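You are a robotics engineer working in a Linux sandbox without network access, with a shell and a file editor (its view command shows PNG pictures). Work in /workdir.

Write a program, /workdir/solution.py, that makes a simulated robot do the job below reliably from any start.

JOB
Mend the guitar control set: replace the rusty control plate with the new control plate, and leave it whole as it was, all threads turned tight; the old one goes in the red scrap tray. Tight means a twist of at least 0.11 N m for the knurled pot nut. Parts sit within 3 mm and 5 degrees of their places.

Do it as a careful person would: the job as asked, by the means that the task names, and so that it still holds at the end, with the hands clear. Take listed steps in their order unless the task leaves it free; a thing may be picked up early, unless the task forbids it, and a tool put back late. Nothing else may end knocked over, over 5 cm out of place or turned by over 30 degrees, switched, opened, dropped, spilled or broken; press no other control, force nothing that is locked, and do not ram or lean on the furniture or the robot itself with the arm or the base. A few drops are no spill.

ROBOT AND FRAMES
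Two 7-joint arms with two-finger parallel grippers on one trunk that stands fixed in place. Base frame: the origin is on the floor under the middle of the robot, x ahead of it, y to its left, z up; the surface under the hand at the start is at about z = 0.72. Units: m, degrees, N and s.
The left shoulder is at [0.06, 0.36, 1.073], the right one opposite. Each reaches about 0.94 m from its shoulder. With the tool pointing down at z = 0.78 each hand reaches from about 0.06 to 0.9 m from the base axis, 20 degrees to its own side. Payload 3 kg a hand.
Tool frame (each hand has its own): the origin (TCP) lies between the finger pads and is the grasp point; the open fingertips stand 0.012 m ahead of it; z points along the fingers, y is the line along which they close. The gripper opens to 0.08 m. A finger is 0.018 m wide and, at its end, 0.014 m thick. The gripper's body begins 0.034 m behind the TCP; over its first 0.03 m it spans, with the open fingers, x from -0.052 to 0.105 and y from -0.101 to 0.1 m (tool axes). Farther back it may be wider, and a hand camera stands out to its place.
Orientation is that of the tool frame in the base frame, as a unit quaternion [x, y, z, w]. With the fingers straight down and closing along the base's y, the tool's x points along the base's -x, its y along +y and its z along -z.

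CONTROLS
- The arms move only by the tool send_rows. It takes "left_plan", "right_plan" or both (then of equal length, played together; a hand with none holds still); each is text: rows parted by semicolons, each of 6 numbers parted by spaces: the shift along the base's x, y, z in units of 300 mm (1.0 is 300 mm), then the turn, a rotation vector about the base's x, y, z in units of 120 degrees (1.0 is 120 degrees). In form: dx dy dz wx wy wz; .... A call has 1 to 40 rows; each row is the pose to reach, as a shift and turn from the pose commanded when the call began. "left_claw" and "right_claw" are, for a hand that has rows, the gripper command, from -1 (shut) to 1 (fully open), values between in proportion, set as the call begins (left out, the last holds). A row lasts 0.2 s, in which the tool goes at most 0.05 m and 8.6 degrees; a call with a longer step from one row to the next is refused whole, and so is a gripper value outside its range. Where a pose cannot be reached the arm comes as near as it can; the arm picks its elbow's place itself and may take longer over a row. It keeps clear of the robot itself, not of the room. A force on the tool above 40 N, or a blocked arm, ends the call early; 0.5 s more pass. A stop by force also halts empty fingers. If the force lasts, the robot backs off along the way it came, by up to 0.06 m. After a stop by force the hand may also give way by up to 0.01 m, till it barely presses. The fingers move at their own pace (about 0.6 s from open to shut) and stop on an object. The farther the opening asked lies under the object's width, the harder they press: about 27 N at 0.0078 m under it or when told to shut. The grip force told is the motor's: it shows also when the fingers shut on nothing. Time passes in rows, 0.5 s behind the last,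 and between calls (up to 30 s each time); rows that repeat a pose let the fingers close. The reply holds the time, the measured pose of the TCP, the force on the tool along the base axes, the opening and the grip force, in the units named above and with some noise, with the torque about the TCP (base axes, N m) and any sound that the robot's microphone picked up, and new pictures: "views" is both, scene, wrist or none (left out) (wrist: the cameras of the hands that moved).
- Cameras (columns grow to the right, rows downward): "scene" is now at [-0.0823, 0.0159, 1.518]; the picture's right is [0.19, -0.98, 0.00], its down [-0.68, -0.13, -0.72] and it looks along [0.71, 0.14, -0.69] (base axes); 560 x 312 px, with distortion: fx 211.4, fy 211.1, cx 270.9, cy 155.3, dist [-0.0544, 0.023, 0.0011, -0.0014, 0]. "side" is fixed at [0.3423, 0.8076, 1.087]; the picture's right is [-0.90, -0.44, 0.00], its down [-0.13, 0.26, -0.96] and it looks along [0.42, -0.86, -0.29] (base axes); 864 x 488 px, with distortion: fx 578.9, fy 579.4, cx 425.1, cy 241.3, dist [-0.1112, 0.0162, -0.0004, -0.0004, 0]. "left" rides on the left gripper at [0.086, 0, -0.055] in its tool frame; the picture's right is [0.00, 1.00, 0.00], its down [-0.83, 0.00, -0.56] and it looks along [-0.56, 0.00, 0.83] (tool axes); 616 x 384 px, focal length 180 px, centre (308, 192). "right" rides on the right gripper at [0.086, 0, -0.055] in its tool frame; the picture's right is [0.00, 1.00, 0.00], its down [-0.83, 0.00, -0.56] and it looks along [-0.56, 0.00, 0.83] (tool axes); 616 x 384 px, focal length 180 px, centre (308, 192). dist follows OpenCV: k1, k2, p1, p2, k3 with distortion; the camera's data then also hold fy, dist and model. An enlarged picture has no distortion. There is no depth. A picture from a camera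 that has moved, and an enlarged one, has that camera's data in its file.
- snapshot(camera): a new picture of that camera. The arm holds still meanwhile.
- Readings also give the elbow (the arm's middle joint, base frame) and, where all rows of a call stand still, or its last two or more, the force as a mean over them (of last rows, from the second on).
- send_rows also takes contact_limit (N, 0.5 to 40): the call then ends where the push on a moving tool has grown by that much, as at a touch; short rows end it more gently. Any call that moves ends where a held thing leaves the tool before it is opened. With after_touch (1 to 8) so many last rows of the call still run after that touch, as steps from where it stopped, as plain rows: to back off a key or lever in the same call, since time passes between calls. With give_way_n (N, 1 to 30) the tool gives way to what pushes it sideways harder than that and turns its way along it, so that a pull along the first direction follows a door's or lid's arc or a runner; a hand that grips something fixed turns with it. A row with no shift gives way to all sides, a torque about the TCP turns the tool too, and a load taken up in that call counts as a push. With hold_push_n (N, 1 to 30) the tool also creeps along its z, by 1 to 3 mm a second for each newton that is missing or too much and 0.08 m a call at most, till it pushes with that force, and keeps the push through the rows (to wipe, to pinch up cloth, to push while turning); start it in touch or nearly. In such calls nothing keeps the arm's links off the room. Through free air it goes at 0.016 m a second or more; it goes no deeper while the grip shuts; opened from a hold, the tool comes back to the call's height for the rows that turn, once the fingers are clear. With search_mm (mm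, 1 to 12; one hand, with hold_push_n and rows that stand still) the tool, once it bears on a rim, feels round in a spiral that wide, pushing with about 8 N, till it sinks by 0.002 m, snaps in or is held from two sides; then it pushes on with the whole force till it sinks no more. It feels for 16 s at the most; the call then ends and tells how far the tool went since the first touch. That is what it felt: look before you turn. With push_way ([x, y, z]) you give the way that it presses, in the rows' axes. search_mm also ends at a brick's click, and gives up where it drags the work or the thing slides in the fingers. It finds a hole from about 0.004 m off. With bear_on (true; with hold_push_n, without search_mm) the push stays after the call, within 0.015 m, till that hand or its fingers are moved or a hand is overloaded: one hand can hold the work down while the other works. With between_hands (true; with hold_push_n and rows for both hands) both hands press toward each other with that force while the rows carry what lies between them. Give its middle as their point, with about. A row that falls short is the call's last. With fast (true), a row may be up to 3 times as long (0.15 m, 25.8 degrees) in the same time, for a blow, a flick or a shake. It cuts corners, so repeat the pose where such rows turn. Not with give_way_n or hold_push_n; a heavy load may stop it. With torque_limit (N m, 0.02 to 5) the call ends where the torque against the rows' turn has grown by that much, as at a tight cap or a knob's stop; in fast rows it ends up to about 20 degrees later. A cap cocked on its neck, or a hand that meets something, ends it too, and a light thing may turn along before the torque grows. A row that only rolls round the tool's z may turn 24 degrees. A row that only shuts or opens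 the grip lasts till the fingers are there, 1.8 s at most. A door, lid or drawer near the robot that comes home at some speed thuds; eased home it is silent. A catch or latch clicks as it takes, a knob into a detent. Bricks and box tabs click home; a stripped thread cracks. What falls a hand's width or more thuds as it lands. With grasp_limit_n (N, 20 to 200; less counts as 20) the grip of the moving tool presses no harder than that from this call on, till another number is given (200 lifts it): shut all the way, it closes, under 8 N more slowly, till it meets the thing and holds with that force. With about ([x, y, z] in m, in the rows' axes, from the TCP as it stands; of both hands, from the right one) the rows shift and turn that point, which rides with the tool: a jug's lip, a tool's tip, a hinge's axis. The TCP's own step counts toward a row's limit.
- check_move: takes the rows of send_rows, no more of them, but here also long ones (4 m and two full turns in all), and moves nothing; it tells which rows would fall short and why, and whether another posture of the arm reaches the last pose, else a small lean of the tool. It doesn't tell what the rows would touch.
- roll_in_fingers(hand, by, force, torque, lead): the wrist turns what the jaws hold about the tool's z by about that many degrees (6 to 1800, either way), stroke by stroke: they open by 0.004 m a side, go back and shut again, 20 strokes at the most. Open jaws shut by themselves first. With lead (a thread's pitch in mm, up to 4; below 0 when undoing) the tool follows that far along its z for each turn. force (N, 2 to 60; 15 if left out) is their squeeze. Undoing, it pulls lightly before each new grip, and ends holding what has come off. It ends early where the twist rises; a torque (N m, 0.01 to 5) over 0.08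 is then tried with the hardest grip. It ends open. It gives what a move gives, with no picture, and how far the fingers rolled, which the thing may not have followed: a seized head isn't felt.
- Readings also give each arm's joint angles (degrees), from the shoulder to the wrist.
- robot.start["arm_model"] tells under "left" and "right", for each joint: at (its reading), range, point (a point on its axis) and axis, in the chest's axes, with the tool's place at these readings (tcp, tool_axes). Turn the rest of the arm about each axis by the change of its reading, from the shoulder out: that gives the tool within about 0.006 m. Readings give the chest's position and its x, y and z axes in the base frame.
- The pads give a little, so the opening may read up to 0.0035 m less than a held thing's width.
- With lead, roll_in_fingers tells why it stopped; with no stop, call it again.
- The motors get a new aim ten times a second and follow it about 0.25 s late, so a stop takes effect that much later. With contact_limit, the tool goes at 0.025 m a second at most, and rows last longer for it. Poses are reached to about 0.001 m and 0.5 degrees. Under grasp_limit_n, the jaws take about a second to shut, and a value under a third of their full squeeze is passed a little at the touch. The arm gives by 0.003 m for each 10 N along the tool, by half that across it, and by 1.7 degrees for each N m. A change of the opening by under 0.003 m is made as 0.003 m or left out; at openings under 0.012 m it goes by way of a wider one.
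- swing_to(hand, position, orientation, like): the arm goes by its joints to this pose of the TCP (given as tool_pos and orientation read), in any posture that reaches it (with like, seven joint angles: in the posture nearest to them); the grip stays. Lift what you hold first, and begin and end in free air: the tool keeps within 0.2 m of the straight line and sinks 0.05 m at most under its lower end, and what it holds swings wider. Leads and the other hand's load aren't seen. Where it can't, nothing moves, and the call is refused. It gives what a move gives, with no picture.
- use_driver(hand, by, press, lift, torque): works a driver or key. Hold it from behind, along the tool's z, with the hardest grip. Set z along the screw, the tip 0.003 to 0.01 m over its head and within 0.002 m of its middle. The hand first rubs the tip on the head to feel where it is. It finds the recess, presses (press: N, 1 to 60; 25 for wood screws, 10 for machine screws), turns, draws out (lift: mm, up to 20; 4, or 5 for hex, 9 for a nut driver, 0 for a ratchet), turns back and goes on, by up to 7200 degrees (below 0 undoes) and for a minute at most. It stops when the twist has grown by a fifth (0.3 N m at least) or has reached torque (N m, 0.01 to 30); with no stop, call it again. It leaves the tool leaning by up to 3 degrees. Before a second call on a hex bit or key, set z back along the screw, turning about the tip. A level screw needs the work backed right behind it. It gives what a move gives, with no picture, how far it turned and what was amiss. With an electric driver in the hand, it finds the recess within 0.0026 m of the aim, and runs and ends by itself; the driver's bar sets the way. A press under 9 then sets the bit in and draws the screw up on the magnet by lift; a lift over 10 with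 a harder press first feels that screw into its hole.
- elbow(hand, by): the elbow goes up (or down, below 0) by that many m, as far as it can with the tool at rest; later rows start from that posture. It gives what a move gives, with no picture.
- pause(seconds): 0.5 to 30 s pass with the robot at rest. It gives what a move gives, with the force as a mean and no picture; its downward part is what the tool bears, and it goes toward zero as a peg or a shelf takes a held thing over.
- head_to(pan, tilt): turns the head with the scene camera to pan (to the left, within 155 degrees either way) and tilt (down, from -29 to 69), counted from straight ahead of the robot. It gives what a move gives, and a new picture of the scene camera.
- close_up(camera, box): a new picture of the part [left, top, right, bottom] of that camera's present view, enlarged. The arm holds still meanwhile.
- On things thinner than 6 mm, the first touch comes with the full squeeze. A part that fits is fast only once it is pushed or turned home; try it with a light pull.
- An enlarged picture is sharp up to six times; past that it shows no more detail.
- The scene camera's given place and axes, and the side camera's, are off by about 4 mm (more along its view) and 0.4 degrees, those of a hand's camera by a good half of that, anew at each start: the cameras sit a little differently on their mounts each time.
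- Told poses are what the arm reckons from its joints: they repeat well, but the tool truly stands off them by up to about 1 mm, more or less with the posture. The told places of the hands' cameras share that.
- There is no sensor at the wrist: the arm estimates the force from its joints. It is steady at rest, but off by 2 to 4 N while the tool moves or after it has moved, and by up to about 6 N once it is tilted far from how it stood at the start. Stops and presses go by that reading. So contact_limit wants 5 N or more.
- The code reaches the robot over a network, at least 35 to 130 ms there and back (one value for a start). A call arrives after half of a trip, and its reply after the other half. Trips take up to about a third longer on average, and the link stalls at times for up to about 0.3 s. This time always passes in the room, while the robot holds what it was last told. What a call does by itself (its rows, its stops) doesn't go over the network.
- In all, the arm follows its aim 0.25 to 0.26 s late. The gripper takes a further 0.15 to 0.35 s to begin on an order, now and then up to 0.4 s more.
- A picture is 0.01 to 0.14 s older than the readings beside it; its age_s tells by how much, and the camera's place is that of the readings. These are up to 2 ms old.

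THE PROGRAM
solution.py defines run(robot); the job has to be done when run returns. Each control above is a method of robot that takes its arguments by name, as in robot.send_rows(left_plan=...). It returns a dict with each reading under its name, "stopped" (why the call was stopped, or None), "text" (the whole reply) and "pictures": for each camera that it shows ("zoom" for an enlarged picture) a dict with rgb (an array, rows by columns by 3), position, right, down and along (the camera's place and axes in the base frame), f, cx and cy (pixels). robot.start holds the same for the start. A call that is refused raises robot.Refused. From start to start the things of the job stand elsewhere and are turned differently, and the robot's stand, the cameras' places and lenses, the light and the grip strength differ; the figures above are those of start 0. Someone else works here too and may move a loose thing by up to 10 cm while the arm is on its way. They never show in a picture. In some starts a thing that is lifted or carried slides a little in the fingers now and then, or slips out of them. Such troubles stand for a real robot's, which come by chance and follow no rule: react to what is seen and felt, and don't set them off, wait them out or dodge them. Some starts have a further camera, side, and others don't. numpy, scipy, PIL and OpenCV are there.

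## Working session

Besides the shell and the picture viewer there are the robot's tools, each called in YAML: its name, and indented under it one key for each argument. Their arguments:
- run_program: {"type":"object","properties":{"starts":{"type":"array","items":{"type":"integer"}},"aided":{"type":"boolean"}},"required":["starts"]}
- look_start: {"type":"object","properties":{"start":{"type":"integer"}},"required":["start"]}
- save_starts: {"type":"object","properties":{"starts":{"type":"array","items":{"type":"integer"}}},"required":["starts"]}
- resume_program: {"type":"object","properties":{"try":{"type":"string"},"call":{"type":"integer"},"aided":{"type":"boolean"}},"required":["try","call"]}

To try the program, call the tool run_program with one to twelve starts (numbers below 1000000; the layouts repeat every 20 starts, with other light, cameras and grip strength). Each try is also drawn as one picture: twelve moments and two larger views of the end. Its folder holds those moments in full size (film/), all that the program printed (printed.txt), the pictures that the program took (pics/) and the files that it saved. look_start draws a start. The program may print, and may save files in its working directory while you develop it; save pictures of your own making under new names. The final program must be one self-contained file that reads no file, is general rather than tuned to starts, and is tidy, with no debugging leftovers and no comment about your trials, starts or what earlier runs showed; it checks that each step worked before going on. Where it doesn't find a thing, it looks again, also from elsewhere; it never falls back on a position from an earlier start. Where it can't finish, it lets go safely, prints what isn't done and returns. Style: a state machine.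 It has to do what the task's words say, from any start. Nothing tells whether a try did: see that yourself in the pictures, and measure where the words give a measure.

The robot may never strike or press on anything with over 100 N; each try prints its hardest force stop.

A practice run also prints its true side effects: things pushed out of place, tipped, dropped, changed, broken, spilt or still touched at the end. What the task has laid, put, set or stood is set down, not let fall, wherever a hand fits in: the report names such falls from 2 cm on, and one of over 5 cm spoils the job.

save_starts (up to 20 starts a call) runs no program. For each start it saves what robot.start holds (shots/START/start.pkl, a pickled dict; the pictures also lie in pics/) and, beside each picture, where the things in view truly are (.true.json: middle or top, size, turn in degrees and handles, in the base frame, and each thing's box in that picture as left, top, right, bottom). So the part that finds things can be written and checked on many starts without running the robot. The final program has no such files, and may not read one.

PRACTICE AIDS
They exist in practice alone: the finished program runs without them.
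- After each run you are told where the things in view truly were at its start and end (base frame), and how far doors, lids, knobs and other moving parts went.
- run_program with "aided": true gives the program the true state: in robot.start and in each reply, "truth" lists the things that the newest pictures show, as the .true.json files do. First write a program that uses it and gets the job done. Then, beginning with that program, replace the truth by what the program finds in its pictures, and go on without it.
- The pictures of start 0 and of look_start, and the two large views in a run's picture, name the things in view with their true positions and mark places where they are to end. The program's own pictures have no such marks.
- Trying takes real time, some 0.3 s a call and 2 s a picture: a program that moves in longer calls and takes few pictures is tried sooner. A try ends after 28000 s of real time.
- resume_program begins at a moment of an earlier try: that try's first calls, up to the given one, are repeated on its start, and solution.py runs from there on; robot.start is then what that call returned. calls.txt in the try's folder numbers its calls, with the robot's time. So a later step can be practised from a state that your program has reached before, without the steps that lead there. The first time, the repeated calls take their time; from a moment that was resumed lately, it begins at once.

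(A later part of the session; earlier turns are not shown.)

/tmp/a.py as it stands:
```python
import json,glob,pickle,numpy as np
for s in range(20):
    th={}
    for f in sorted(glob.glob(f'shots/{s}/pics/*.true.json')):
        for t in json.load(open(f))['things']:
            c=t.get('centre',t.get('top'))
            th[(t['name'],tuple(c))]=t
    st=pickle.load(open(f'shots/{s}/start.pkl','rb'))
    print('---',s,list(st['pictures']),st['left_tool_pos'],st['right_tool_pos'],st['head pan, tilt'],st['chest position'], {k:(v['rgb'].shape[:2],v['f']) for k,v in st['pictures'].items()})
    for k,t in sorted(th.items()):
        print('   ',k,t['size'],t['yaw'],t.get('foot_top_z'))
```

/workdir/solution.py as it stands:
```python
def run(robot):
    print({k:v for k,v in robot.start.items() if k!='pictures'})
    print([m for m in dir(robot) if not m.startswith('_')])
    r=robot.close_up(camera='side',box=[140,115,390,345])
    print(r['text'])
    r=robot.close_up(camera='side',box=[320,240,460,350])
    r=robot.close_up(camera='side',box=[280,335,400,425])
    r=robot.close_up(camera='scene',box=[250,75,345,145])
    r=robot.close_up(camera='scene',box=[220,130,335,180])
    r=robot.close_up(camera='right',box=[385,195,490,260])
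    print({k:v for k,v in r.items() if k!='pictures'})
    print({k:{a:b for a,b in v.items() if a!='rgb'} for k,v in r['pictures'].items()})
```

```bash
cd /workdir; sed -i "s/t\['size'\],t\['yaw'\]/t.get('size'),t.get('yaw')/" /tmp/a.py; python3 /tmp/a.py | tail -n +20| grep -v "pot nut\|('scrap"; grep -h -o '{"name": "[a-z ]*", "[a-z_]*"' shots/*/pics/*.true.json | sort | uniq -c
```

```text
--- 2 ['scene', 'right', 'left', 'side'] [0.6472, 0.1769, 1.0102] [0.6128, -0.3127, 1.0448] [-8.5, 50.8] [-0.0, 0.0001, 1.0729] {'scene': ((312, 560), 246.6), 'right': ((384, 616), 179.6), 'left': ((384, 616), 179.6), 'side': ((488, 864), 612.0)}
    ('blue flannel', (0.73, -0.451, 0.737)) None None None
    ('harness holder', (0.585, -0.03, 0.761)) [0.19, 0.08, 0.064] -90.0 [0.729, 0.793]
    ('knurled control knob', (0.585, -0.088, 0.79)) [0.02, 0.02, 0.02] -90.0 [0.78, 0.8]
    ('knurled control knob', (0.585, -0.034, 0.79)) [0.02, 0.02, 0.02] -90.0 [0.78, 0.8]
    ('new control plate', (0.545, 0.165, 0.739)) [0.162, 0.038, 0.002] -90.0 [0.738, 0.74]
    ('red scrap tray', (0.595, -0.23, 0.74)) [0.1, 0.2, 0.022] -90.0 [0.729, 0.751]
    ('red tape gun', (0.93, 0.396, 0.749)) [0.307, 0.125, 0.058] -90.0 [0.72, 0.778]
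    ('repair leaflet', (0.844, -0.12, 0.853)) [0.42, 0.193, 0.265] -89.0 [0.72, 0.985]
    ('repair parts board', (0.595, -0.03, 0.729)) [0.58, 0.21, 0.018] -90.0 [0.72, 0.738]
    ('rusty control plate', (0.585, -0.03, 0.771)) [0.162, 0.038, 0.002] -90.0 [0.77, 0.772]
--- 3 ['scene', 'right', 'left', 'side'] [0.5847, 0.2514, 1.0361] [0.451, -0.2704, 1.0349] [-5.0, 44.8] [-0.0001, -0.0001, 1.0731] {'scene': ((312, 560), 247.3), 'right': ((384, 616), 179.6), 'left': ((384, 616), 179.6), 'side': ((488, 864), 612.0)}
    ('harness holder', (0.735, -0.03, 0.761)) [0.19, 0.08, 0.064] -90.0 [0.729, 0.793]
    ('knurled control knob', (0.735, -0.088, 0.79)) [0.02, 0.02, 0.02] -90.0 [0.78, 0.8]
    ('knurled control knob', (0.735, -0.034, 0.79)) [0.02, 0.02, 0.02] -90.0 [0.78, 0.8]
    ('new control plate', (0.695, 0.165, 0.739)) [0.162, 0.038, 0.002] -90.0 [0.738, 0.74]
    ('red scrap tray', (0.745, -0.23, 0.74)) [0.1, 0.2, 0.022] -90.0 [0.729, 0.751]
    ('repair parts board', (0.745, -0.03, 0.729)) [0.58, 0.21, 0.018] -90.0 [0.72, 0.738]
    ('rusty control plate', (0.735, -0.03, 0.771)) [0.162, 0.038, 0.002] -90.0 [0.77, 0.772]
--- 4 ['scene', 'right', 'left', 'side'] [0.574, 0.3097, 1.0611] [0.536, -0.1209, 1.0628] [10.5, 50.9] [-0.0, 0.0, 1.073] {'scene': ((312, 560), 263.8), 'right': ((384, 616), 179.6), 'left': ((384, 616), 179.6), 'side': ((488, 864), 588.4)}
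    ('blue flannel', (0.73, -0.351, 0.737)) None None None
    ('harness holder', (0.585, 0.07, 0.761)) [0.19, 0.08, 0.064] -90.0 [0.729, 0.793]
    ('knurled control knob', (0.585, 0.012, 0.79)) [0.02, 0.02, 0.02] -90.0 [0.78, 0.8]
    ('knurled control knob', (0.585, 0.066, 0.79)) [0.02, 0.02, 0.02] -90.0 [0.78, 0.8]
    ('new control plate', (0.545, 0.265, 0.739)) [0.162, 0.038, 0.002] -90.0 [0.738, 0.74]
    ('red scrap tray', (0.595, -0.13, 0.74)) [0.1, 0.2, 0.022] -90.0 [0.729, 0.751]
    ('repair leaflet', (0.818, 0.003, 0.853)) [0.42, 0.193, 0.265] -90.0 [0.72, 0.985]
    ('repair parts board', (0.595, 0.07, 0.729)) [0.58, 0.21, 0.018] -90.0 [0.72, 0.738]
    ('rusty control plate', (0.585, 0.07, 0.771)) [0.162, 0.038, 0.002] -90.0 [0.77, 0.772]
--- 5 ['scene', 'right', 'left', 'side'] [0.6646, 0.2174, 1.0155] [0.5721, -0.2574, 1.055] [3.3, 49.9] [-0.0001, 0.0001, 1.073] {'scene': ((312, 560), 228.3), 'right': ((384, 616), 179.6), 'left': ((384, 616), 179.6), 'side': ((488, 864), 612.0)}
    ('blue flannel', (0.73, -0.401, 0.737)) None None None
    ('harness holder', (0.585, 0.02, 0.761)) [0.19, 0.08, 0.064] -90.0 [0.729, 0.793]
    ('knurled control knob', (0.585, -0.038, 0.79)) [0.02, 0.02, 0.02] -90.0 [0.78, 0.8]
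    ('knurled control knob', (0.585, 0.016, 0.79)) [0.02, 0.02, 0.02] -90.0 [0.78, 0.8]
    ('new control plate', (0.545, 0.215, 0.739)) [0.162, 0.038, 0.002] -90.0 [0.738, 0.74]
    ('red scrap tray', (0.595, -0.18, 0.74)) [0.1, 0.2, 0.022] -90.0 [0.729, 0.751]
    ('red tape gun', (0.93, 0.446, 0.749)) [0.307, 0.125, 0.058] -90.0 [0.72, 0.778]
    ('repair leaflet', (0.834, 0.041, 0.853)) [0.42, 0.193, 0.265] -90.0 [0.72, 0.985]
    ('repair parts board', (0.595, 0.02, 0.729)) [0.58, 0.21, 0.018] -90.0 [0.72, 0.738]
    ('rusty control plate', (0.585, 0.02, 0.771)) [0.162, 0.038, 0.002] -90.0 [0.77, 0.772]
--- 6 ['scene', 'right', 'left', 'side'] [0.6173, 0.2301, 1.0256] [0.6427, -0.2215, 0.9859] [9.0, 47.5] [0.0001, -0.0001, 1.073] {'scene': ((312, 560), 237.7), 'right': ((384, 616), 179.6), 'left': ((384, 616), 179.6), 'side': ((488, 864), 612.0)}
    ('blue flannel', (0.88, -0.401, 0.737)) None None None
    ('harness holder', (0.735, 0.02, 0.761)) [0.19, 0.08, 0.064] -90.0 [0.729, 0.793]
    ('knurled control knob', (0.735, -0.038, 0.79)) [0.02, 0.02, 0.02] -90.0 [0.78, 0.8]
    ('knurled control knob', (0.735, 0.016, 0.79)) [0.02, 0.02, 0.02] -90.0 [0.78, 0.8]
    ('new control plate', (0.695, 0.215, 0.739)) [0.162, 0.038, 0.002] -90.0 [0.738, 0.74]
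    ('red scrap tray', (0.745, -0.18, 0.74)) [0.1, 0.2, 0.022] -90.0 [0.729, 0.751]
    ('repair parts board', (0.745, 0.02, 0.729)) [0.58, 0.21, 0.018] -90.0 [0.72, 0.738]
    ('rusty control plate', (0.735, 0.02, 0.771)) [0.162, 0.038, 0.002] -90.0 [0.77, 0.772]
--- 7 ['scene', 'right', 'left', 'side'] [0.5057, 0.3205, 1.0377] [0.6451, -0.155, 0.9769] [0.3, 45.3] [-0.0001, -0.0002, 1.0731] {'scene': ((312, 560), 222.9), 'right': ((384, 616), 179.6), 'left': ((384, 616), 179.6), 'side': ((488, 864), 585.2)}
    ('blue flannel', (0.88, -0.351, 0.737)) None None None
    ('harness holder', (0.735, 0.07, 0.761)) [0.19, 0.08, 0.064] -90.0 [0.729, 0.793]
    ('knurled control knob', (0.735, 0.012, 0.79)) [0.02, 0.02, 0.02] -90.0 [0.78, 0.8]
    ('knurled control knob', (0.735, 0.066, 0.79)) [0.02, 0.02, 0.02] -90.0 [0.78, 0.8]
    ('new control plate', (0.695, 0.265, 0.739)) [0.162, 0.038, 0.002] -90.0 [0.738, 0.74]
    ('red scrap tray', (0.745, -0.13, 0.74)) [0.1, 0.2, 0.022] -90.0 [0.729, 0.751]
    ('repair leaflet', (1.008, 0.019, 0.853)) [0.42, 0.193, 0.265] -98.0 [0.72, 0.985]
    ('repair parts board', (0.745, 0.07, 0.729)) [0.58, 0.21, 0.018] -90.0 [0.72, 0.738]
    ('rusty control plate', (0.735, 0.07, 0.771)) [0.162, 0.038, 0.002] -90.0 [0.77, 0.772]
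--- 8 ['scene', 'right', 'left', 'side'] [0.5839, 0.1618, 0.9978] [0.5747, -0.3984, 0.9732] [1.8, 51.9] [-0.0001, -0.0001, 1.073] {'scene': ((312, 560), 260.9), 'right': ((384, 616), 179.6), 'left': ((384, 616), 179.6), 'side': ((488, 864), 612.0)}
    ('blue flannel', (0.73, -0.501, 0.737)) None None None
    ('harness holder', (0.585, -0.08, 0.761)) [0.19, 0.08, 0.064] -90.0 [0.729, 0.793]
    ('knurled control knob', (0.585, -0.138, 0.79)) [0.02, 0.02, 0.02] -90.0 [0.78, 0.8]
    ('knurled control knob', (0.585, -0.084, 0.79)) [0.02, 0.02, 0.02] -90.0 [0.78, 0.8]
    ('new control plate', (0.545, 0.115, 0.739)) [0.162, 0.038, 0.002] -90.0 [0.738, 0.74]
    ('red scrap tray', (0.595, -0.28, 0.74)) [0.1, 0.2, 0.022] -90.0 [0.729, 0.751]
    ('repair leaflet', (0.851, -0.045, 0.853)) [0.42, 0.193, 0.265] -91.0 [0.72, 0.985]
    ('repair parts board', (0.595, -0.08, 0.729)) [0.58, 0.21, 0.018] -90.0 [0.72, 0.738]
    ('rusty control plate', (0.585, -0.08, 0.771)) [0.162, 0.038, 0.002] -90.0 [0.77, 0.772]
--- 9 ['scene', 'right', 'left', 'side'] [0.5458, 0.2319, 1.0107] [0.4891, -0.2265, 0.9832] [-7.8, 50.1] [0.0001, -0.0001, 1.0729] {'scene': ((312, 560), 273.2), 'right': ((384, 616), 179.6), 'left': ((384, 616), 179.6), 'side': ((488, 864), 612.0)}
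    ('blue flannel', (0.73, -0.451, 0.737)) None None None
    ('harness holder', (0.585, -0.03, 0.761)) [0.19, 0.08, 0.064] -90.0 [0.729, 0.793]
    ('knurled control knob', (0.585, -0.088, 0.79)) [0.02, 0.02, 0.02] -90.0 [0.78, 0.8]
    ('knurled control knob', (0.585, -0.034, 0.79)) [0.02, 0.02, 0.02] -90.0 [0.78, 0.8]
    ('new control plate', (0.545, 0.165, 0.739)) [0.162, 0.038, 0.002] -90.0 [0.738, 0.74]
    ('red scrap tray', (0.595, -0.23, 0.74)) [0.1, 0.2, 0.022] -90.0 [0.729, 0.751]
    ('repair leaflet', (0.828, -0.04, 0.853)) [0.42, 0.193, 0.265] -88.0 [0.72, 0.985]
    ('repair parts board', (0.595, -0.03, 0.729)) [0.58, 0.21, 0.018] -90.0 [0.72, 0.738]
    ('rusty control plate', (0.585, -0.03, 0.771)) [0.162, 0.038, 0.002] -90.0 [0.77, 0.772]
--- 10 ['scene', 'right', 'left', 'side'] [0.6121, 0.1933, 1.0016] [0.541, -0.2575, 1.0106] [-4.6, 47.3] [-0.0, 0.0001, 1.0729] {'scene': ((312, 560), 247.4), 'right': ((384, 616), 179.6), 'left': ((384, 616), 179.6), 'side': ((488, 864), 612.0)}
    ('blue flannel', (0.83, -0.401, 0.737)) None None None
    ('harness holder', (0.685, 0.02, 0.761)) [0.19, 0.08, 0.064] -90.0 [0.729, 0.793]
    ('knurled control knob', (0.685, -0.038, 0.79)) [0.02, 0.02, 0.02] -90.0 [0.78, 0.8]
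    ('knurled control knob', (0.685, 0.016, 0.79)) [0.02, 0.02, 0.02] -90.0 [0.78, 0.8]
    ('new control plate', (0.645, 0.215, 0.739)) [0.162, 0.038, 0.002] -90.0 [0.738, 0.74]
    ('red scrap tray', (0.695, -0.18, 0.74)) [0.1, 0.2, 0.022] -90.0 [0.729, 0.751]
    ('repair leaflet', (0.924, -0.017, 0.853)) [0.42, 0.193, 0.265] -93.0 [0.72, 0.985]
    ('repair parts board', (0.695, 0.02, 0.729)) [0.58, 0.21, 0.018] -90.0 [0.72, 0.738]
    ('rusty control plate', (0.685, 0.02, 0.771)) [0.162, 0.038, 0.002] -90.0 [0.77, 0.772]
--- 11 ['scene', 'right', 'left', 'side'] [0.6231, 0.1935, 1.0274] [0.5091, -0.2972, 1.0547] [2.6, 47.3] [-0.0001, 0.0001, 1.073] {'scene': ((312, 560), 224.3), 'right': ((384, 616), 179.6), 'left': ((384, 616), 179.6), 'side': ((488, 864), 612.0)}
    ('blue flannel', (0.78, -0.451, 0.737)) None None None
    ('harness holder', (0.635, -0.03, 0.761)) [0.19, 0.08, 0.064] -90.0 [0.729, 0.793]
    ('knurled control knob', (0.635, -0.088, 0.79)) [0.02, 0.02, 0.02] -90.0 [0.78, 0.8]
    ('knurled control knob', (0.635, -0.034, 0.79)) [0.02, 0.02, 0.02] -90.0 [0.78, 0.8]
    ('new control plate', (0.595, 0.165, 0.739)) [0.162, 0.038, 0.002] -90.0 [0.738, 0.74]
    ('red scrap tray', (0.645, -0.23, 0.74)) [0.1, 0.2, 0.022] -90.0 [0.729, 0.751]
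    ('repair leaflet', (0.9, -0.076, 0.853)) [0.42, 0.193, 0.265] -94.0 [0.72, 0.985]
    ('repair parts board', (0.645, -0.03, 0.729)) [0.58, 0.21, 0.018] -90.0 [0.72, 0.738]
    ('rusty control plate', (0.635, -0.03, 0.771)) [0.162, 0.038, 0.002] -90.0 [0.77, 0.772]
--- 12 ['scene', 'right', 'left', 'side'] [0.5291, 0.1786, 1.0371] [0.5337, -0.3381, 1.0747] [-5.0, 46.7] [0.0, 0.0001, 1.0732] {'scene': ((312, 560), 240.9), 'right': ((384, 616), 179.6), 'left': ((384, 616), 179.6), 'side': ((488, 864), 612.0)}
    ('blue flannel', (0.78, -0.451, 0.737)) None None None
    ('harness holder', (0.635, -0.03, 0.761)) [0.19, 0.08, 0.064] -90.0 [0.729, 0.793]
    ('knurled control knob', (0.635, -0.088, 0.79)) [0.02, 0.02, 0.02] -90.0 [0.78, 0.8]
    ('knurled control knob', (0.635, -0.034, 0.79)) [0.02, 0.02, 0.02] -90.0 [0.78, 0.8]
    ('new control plate', (0.595, 0.165, 0.739)) [0.162, 0.038, 0.002] -90.0 [0.738, 0.74]
    ('red scrap tray', (0.645, -0.23, 0.74)) [0.1, 0.2, 0.022] -90.0 [0.729, 0.751]
    ('repair parts board', (0.645, -0.03, 0.729)) [0.58, 0.21, 0.018] -90.0 [0.72, 0.738]
    ('rusty control plate', (0.635, -0.03, 0.771)) [0.162, 0.038, 0.002] -90.0 [0.77, 0.772]
--- 13 ['scene', 'right', 'left', 'side'] [0.6273, 0.2651, 1.0665] [0.6268, -0.226, 1.0507] [6.7, 45.8] [0.0001, 0.0, 1.073] {'scene': ((312, 560), 276.7), 'right': ((384, 616), 179.6), 'left': ((384, 616), 179.6), 'side': ((488, 864), 612.0)}
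    ('blue flannel', (0.83, -0.351, 0.737)) None None None
    ('harness holder', (0.685, 0.07, 0.761)) [0.19, 0.08, 0.064] -90.0 [0.729, 0.793]
    ('knurled control knob', (0.685, 0.012, 0.79)) [0.02, 0.02, 0.02] -90.0 [0.78, 0.8]
    ('knurled control knob', (0.685, 0.066, 0.79)) [0.02, 0.02, 0.02] -90.0 [0.78, 0.8]
    ('new control plate', (0.645, 0.265, 0.739)) [0.162, 0.038, 0.002] -90.0 [0.738, 0.74]
    ('red scrap tray', (0.695, -0.13, 0.74)) [0.1, 0.2, 0.022] -90.0 [0.729, 0.751]
    ('repair parts board', (0.695, 0.07, 0.729)) [0.58, 0.21, 0.018] -90.0 [0.72, 0.738]
    ('rusty control plate', (0.685, 0.07, 0.771)) [0.162, 0.038, 0.002] -90.0 [0.77, 0.772]
--- 14 ['scene', 'right', 'left', 'side'] [0.5979, 0.2715, 1.0689] [0.6411, -0.2355, 1.0676] [-4.2, 49.3] [0.0, 0.0, 1.0728] {'scene': ((312, 560), 263.8), 'right': ((384, 616), 179.6), 'left': ((384, 616), 179.6), 'side': ((488, 864), 612.0)}
    ('blue flannel', (0.73, -0.401, 0.737)) None None None
    ('harness holder', (0.585, 0.02, 0.761)) [0.19, 0.08, 0.064] -90.0 [0.729, 0.793]
    ('knurled control knob', (0.585, -0.038, 0.79)) [0.02, 0.02, 0.02] -90.0 [0.78, 0.8]
    ('knurled control knob', (0.585, 0.016, 0.79)) [0.02, 0.02, 0.02] -90.0 [0.78, 0.8]
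    ('new control plate', (0.545, 0.215, 0.739)) [0.162, 0.038, 0.002] -90.0 [0.738, 0.74]
    ('red scrap tray', (0.595, -0.18, 0.74)) [0.1, 0.2, 0.022] -90.0 [0.729, 0.751]
    ('repair leaflet', (0.846, -0.014, 0.853)) [0.42, 0.193, 0.265] -95.0 [0.72, 0.985]
    ('repair parts board', (0.595, 0.02, 0.729)) [0.58, 0.21, 0.018] -90.0 [0.72, 0.738]
    ('rusty control plate', (0.585, 0.02, 0.771)) [0.162, 0.038, 0.002] -90.0 [0.77, 0.772]
--- 15 ['scene', 'right', 'left', 'side'] [0.6398, 0.2386, 1.0353] [0.4875, -0.2983, 1.0333] [18.7, 40.4] [0.0, -0.0001, 1.0729] {'scene': ((312, 560), 228.4), 'right': ((384, 616), 179.6), 'left': ((384, 616), 179.6), 'side': ((488, 864), 583.0)}
    ('harness holder', (0.735, -0.03, 0.761)) [0.19, 0.08, 0.064] -90.0 [0.729, 0.793]
    ('knurled control knob', (0.735, -0.088, 0.79)) [0.02, 0.02, 0.02] -90.0 [0.78, 0.8]
    ('knurled control knob', (0.735, -0.034, 0.79)) [0.02, 0.02, 0.02] -90.0 [0.78, 0.8]
    ('new control plate', (0.695, 0.165, 0.739)) [0.162, 0.038, 0.002] -90.0 [0.738, 0.74]
    ('red scrap tray', (0.745, -0.23, 0.74)) [0.1, 0.2, 0.022] -90.0 [0.729, 0.751]
    ('repair parts board', (0.745, -0.03, 0.729)) [0.58, 0.21, 0.018] -90.0 [0.72, 0.738]
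    ('rusty control plate', (0.735, -0.03, 0.771)) [0.162, 0.038, 0.002] -90.0 [0.77, 0.772]
--- 16 ['scene', 'right', 'left', 'side'] [0.5821, 0.2982, 1.0721] [0.6023, -0.2135, 0.9808] [-1.1, 48.8] [-0.0001, 0.0, 1.073] {'scene': ((312, 560), 198.8), 'right': ((384, 616), 179.6), 'left': ((384, 616), 179.6), 'side': ((488, 864), 598.6)}
    ('blue flannel', (0.73, -0.401, 0.737)) None None None
    ('harness holder', (0.585, 0.02, 0.761)) [0.19, 0.08, 0.064] -90.0 [0.729, 0.793]
    ('knurled control knob', (0.585, -0.038, 0.79)) [0.02, 0.02, 0.02] -90.0 [0.78, 0.8]
    ('knurled control knob', (0.585, 0.016, 0.79)) [0.02, 0.02, 0.02] -90.0 [0.78, 0.8]
    ('new control plate', (0.545, 0.215, 0.739)) [0.162, 0.038, 0.002] -90.0 [0.738, 0.74]
    ('red scrap tray', (0.595, -0.18, 0.74)) [0.1, 0.2, 0.022] -90.0 [0.729, 0.751]
    ('repair leaflet', (0.844, -0.091, 0.853)) [0.42, 0.193, 0.265] -83.0 [0.72, 0.985]
    ('repair parts board', (0.595, 0.02, 0.729)) [0.58, 0.21, 0.018] -90.0 [0.72, 0.738]
    ('rusty control plate', (0.585, 0.02, 0.771)) [0.162, 0.038, 0.002] -90.0 [0.77, 0.772]
--- 17 ['scene', 'right', 'left', 'side'] [0.6085, 0.2028, 0.988] [0.62, -0.2679, 0.9935] [-2.6, 49.4] [0.0002, -0.0001, 1.0731] {'scene': ((312, 560), 215.4), 'right': ((384, 616), 179.6), 'left': ((384, 616), 179.6), 'side': ((488, 864), 612.0)}
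    ('blue flannel', (0.73, -0.401, 0.737)) None None None
    ('harness holder', (0.585, 0.02, 0.761)) [0.19, 0.08, 0.064] -90.0 [0.729, 0.793]
    ('knurled control knob', (0.585, -0.038, 0.79)) [0.02, 0.02, 0.02] -90.0 [0.78, 0.8]
    ('knurled control knob', (0.585, 0.016, 0.79)) [0.02, 0.02, 0.02] -90.0 [0.78, 0.8]
    ('new control plate', (0.545, 0.215, 0.739)) [0.162, 0.038, 0.002] -90.0 [0.738, 0.74]
    ('red scrap tray', (0.595, -0.18, 0.74)) [0.1, 0.2, 0.022] -90.0 [0.729, 0.751]
    ('repair leaflet', (0.841, -0.041, 0.853)) [0.42, 0.193, 0.265] -93.0 [0.72, 0.985]
    ('repair parts board', (0.595, 0.02, 0.729)) [0.58, 0.21, 0.018] -90.0 [0.72, 0.738]
    ('rusty control plate', (0.585, 0.02, 0.771)) [0.162, 0.038, 0.002] -90.0 [0.77, 0.772]
--- 18 ['scene', 'right', 'left', 'side'] [0.614, 0.1745, 1.0034] [0.529, -0.2816, 1.0568] [0.4, 48.1] [0.0001, -0.0001, 1.0729] {'scene': ((312, 560), 220.6), 'right': ((384, 616), 179.6), 'left': ((384, 616), 179.6), 'side': ((488, 864), 612.0)}
    ('blue flannel', (0.78, -0.451, 0.737)) None None None
    ('harness holder', (0.635, -0.03, 0.761)) [0.19, 0.08, 0.064] -90.0 [0.729, 0.793]
    ('knurled control knob', (0.635, -0.088, 0.79)) [0.02, 0.02, 0.02] -90.0 [0.78, 0.8]
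    ('knurled control knob', (0.635, -0.034, 0.79)) [0.02, 0.02, 0.02] -90.0 [0.78, 0.8]
    ('new control plate', (0.595, 0.165, 0.739)) [0.162, 0.038, 0.002] -90.0 [0.738, 0.74]
    ('red scrap tray', (0.645, -0.23, 0.74)) [0.1, 0.2, 0.022] -90.0 [0.729, 0.751]
    ('repair parts board', (0.645, -0.03, 0.729)) [0.58, 0.21, 0.018] -90.0 [0.72, 0.738]
    ('rusty control plate', (0.635, -0.03, 0.771)) [0.162, 0.038, 0.002] -90.0 [0.77, 0.772]
--- 19 ['scene', 'right', 'left', 'side'] [0.5166, 0.2087, 1.0327] [0.4528, -0.2558, 0.976] [-7.0, 46.0] [-0.0001, 0.0001, 1.0731] {'scene': ((312, 560), 267.2), 'right': ((384, 616), 179.6), 'left': ((384, 616), 179.6), 'side': ((488, 864), 612.0)}
    ('harness holder', (0.685, -0.03, 0.761)) [0.19, 0.08, 0.064] -90.0 [0.729, 0.793]
    ('knurled control knob', (0.685, -0.088, 0.79)) [0.02, 0.02, 0.02] -90.0 [0.78, 0.8]
    ('knurled control knob', (0.685, -0.034, 0.79)) [0.02, 0.02, 0.02] -90.0 [0.78, 0.8]
    ('new control plate', (0.645, 0.165, 0.739)) [0.162, 0.038, 0.002] -90.0 [0.738, 0.74]
    ('red scrap tray', (0.695, -0.23, 0.74)) [0.1, 0.2, 0.022] -90.0 [0.729, 0.751]
    ('repair parts board', (0.695, -0.03, 0.729)) [0.58, 0.21, 0.018] -90.0 [0.72, 0.738]
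    ('rusty control plate', (0.685, -0.03, 0.771)) [0.162, 0.038, 0.002] -90.0 [0.77, 0.772]
     60 {"name": "blue flannel", "centre"
     76 {"name": "harness holder", "centre"
    160 {"name": "knurled control knob", "centre"
    160 {"name": "knurled pot nut", "centre"
     80 {"name": "new control plate", "centre"
     80 {"name": "red scrap tray", "centre"
      8 {"name": "red tape gun", "centre"
     44 {"name": "repair leaflet", "centre"
     76 {"name": "repair parts board", "centre"
     80 {"name": "rusty control plate", "centre"
     80 {"name": "scrap tray", "top"
```

View /tmp/m_scene0.png

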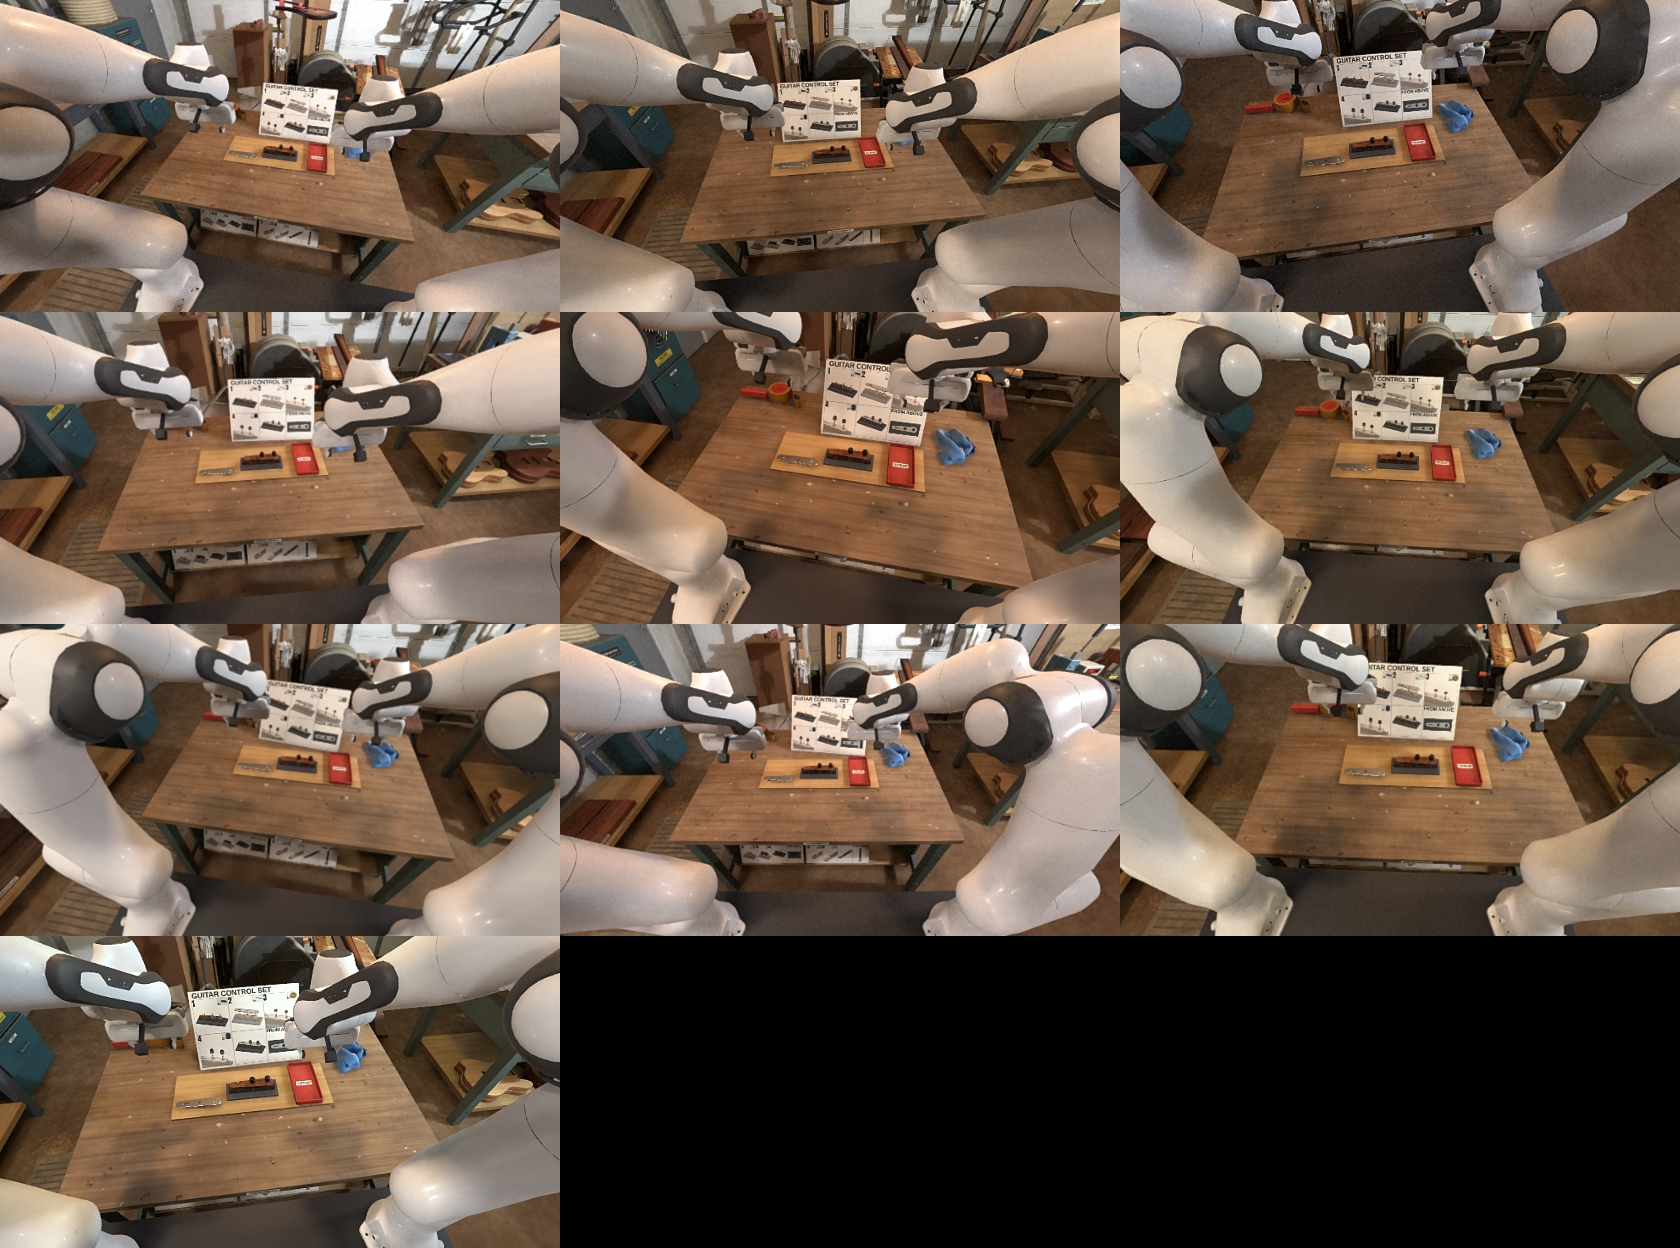

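View /tmp/m_scene1.png

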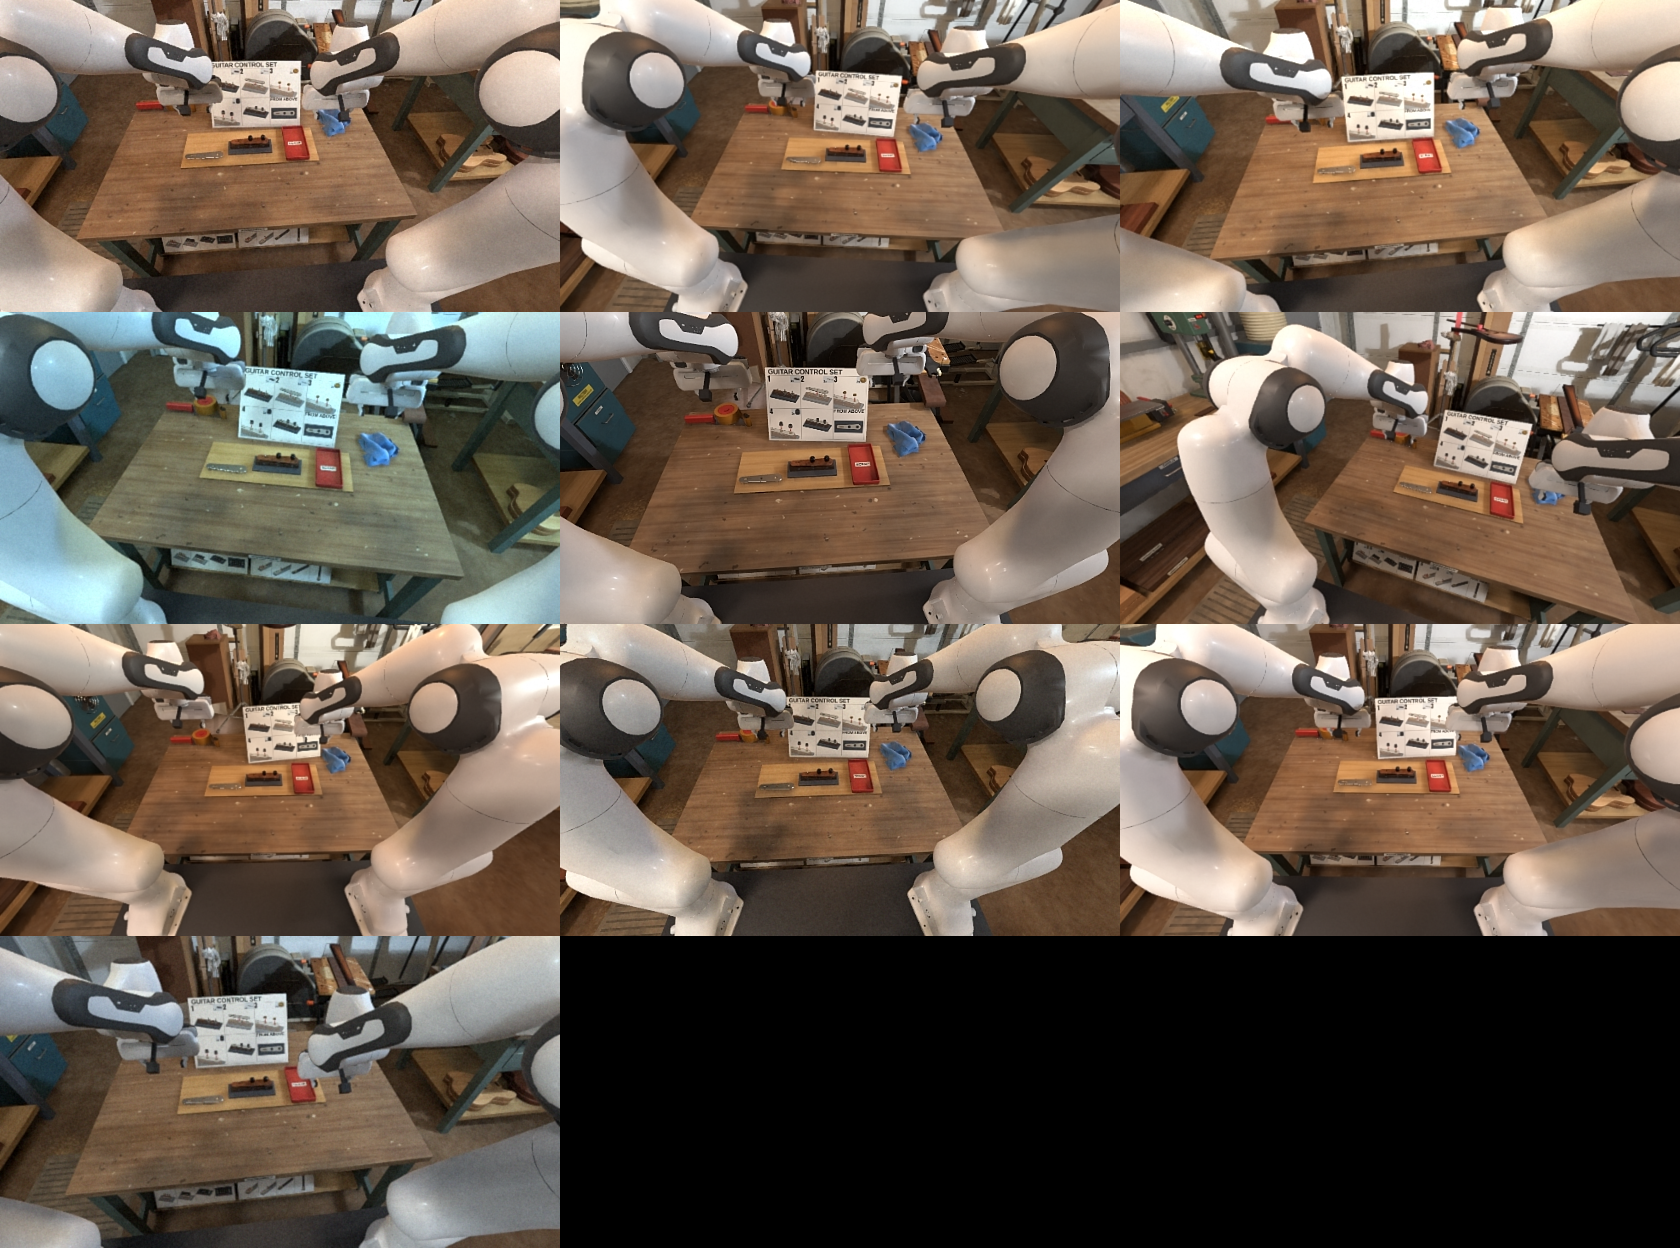

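View /tmp/m_side0.png

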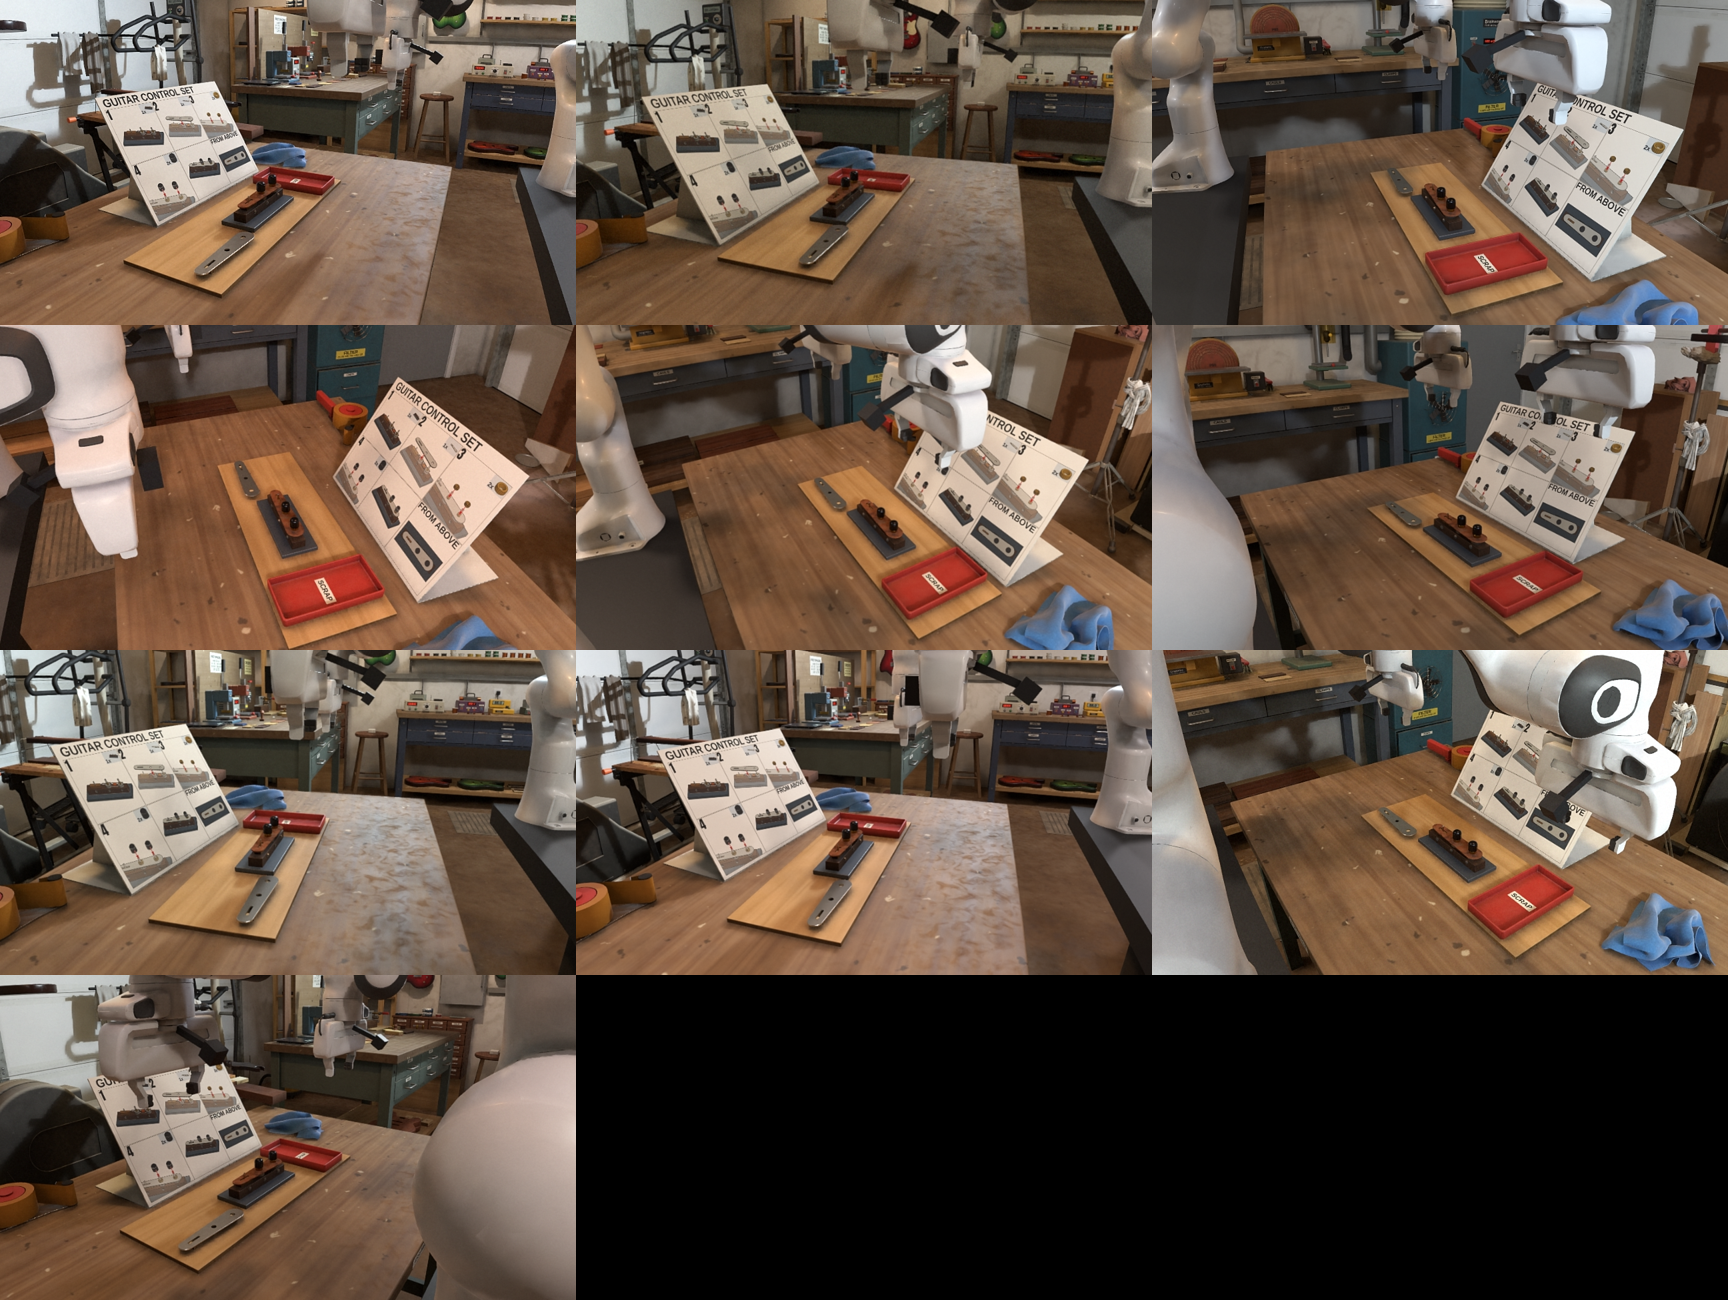

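```bash
mkdir -p /workdir/dev; cd /workdir/dev; cat > lib0.py <<'E'
import numpy as np, time
from scipy.spatial.transform import Rotation as Rot
np.set_printoptions(precision=4,suppress=True,linewidth=160)
def down(yaw,lean=0):
    return Rot.from_euler('z',yaw,degrees=True)*Rot.from_quat([0,1,0,0])*Rot.from_euler('y',lean,degrees=True)
class Arm:
    def __init__(s,robot,h):
        s.r=robot;s.h=h;s.take(robot.start)
    def take(s,r,tag=None):
        s.last=r
        s.p=np.array(r[s.h+'_tool_pos']);s.R=Rot.from_quat(r[s.h+'_orientation'])
        s.w=r[s.h+'_width']
        if tag is not None:
            known=('t','left_','right_','chest','head')
            extra=[l for l in r['text'].split('\n') if not l.startswith(('t:','left_','right_','chest','head'))]
            e=(s.R*down(0).inv()).as_rotvec(degrees=True)
            print(f"[{tag}] t={r['t']} p={s.p} rv={np.round(e,1)} F={r[s.h+'_force']} M={r[s.h+'_moment']} w={s.w} g={r[s.h+'_grip_force']} stop={r['stopped']}",extra)
        return r
    def rows(s,rows,tag='',claw=None,**k):
        txt='; '.join(' '.join(f'{v:.6f}' for v in list(np.array(d)/0.3)+list(np.array(w)/120)) for d,w in rows)
        k[s.h+'_plan']=txt
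        if claw is not None:k[s.h+'_claw']=float(np.clip(claw/0.04-1,-1,1))
        return s.take(s.r.send_rows(**k),tag)
    def go(s,p,R=None,step=0.04,tag='go',hold=0,**k):
        R=s.R if R is None else R
        d=np.array(p)-s.p;w=(R*s.R.inv()).as_rotvec(degrees=True)
        n=int(max(1,np.ceil(np.linalg.norm(d)/step),np.ceil(np.linalg.norm(w)/8)))
        return s.rows([(d*i/n,w*i/n) for i in range(1,n+1)]+[(d,w)]*hold,tag,**k)
    def by(s,d,**k): return s.go(s.p+np.array(d),**k)
    def grip(s,w,n=4,**k): return s.rows([((0,0,0),(0,0,0))]*n,'grip',claw=w,**k)
    def zoom(s,P,z=4):
        Rm=s.R.as_matrix();c=s.p+Rm@[0.086,0,-0.055]
        v=Rm.T@(np.array(P)-c)
        a=v@[-0.5625,0,0.8268];u=308+179.6*v[1]/a;w=192+179.6*(v@[-0.8268,0,-0.5625])/a
        hw,hh=308/z,192/z
        u=np.clip(u,hw,616-hw);w=np.clip(w,hh,384-hh)
        return s.r.close_up(camera=s.h,box=[int(u-hw),int(w-hh),int(u+hw),int(w+hh)])
def truth(r,name):
    return [np.array(t['centre']) for t in r.get('truth',[]) if t['name']==name]
def show(r):
    for t in r.get('truth',[]):
        if any(k in t['name'] for k in('knob','nut','plate','holder')): print('    ',t['name'],t['centre'],t.get('yaw'),t.get('tilt'))
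def side(robot,P,z=6):
    c=robot.start['pictures'].get('side')
    v=np.array(P)-c['position'];a=v@c['along']
    u=c['cx']+c['f']*(v@c['right'])/a;w=c['cy']+c['f']*(v@c['down'])/a
    hw,hh=432/z,244/z
    return robot.close_up(camera='side',box=[int(u-hw),int(w-hh),int(u+hw),int(w+hh)])
E
cat > e1.py <<'E'
def run(robot):
    A=Arm(robot,'right')
    K=sorted(truth(robot.start,'knurled control knob'),key=lambda p:p[1])
    k=K[0]
    A.go(k+[0,0,0.08],down(0),claw=0.04)
    A.zoom(k,3)
    A.go(k+[0,0,0.03])
    A.go(k+[0,0,0.004],step=0.01,contact_limit=8)
    A.grip(0.0)
    robot.snapshot(camera='right')
    A.zoom(k,3)
    side(robot,k)
    for i in range(8):
        A.by([0,0,0.002],step=0.002,hold=2,tag='pull')
    r=side(robot,k);show(r)
    A.by([0,0,0.02],step=0.01)
    r=side(robot,k);show(r)
    A.zoom(k,4)
    A.zoom(A.p,4)
E
cat lib0.py e1.py > ../solution.py
```

```text
(no output)
```

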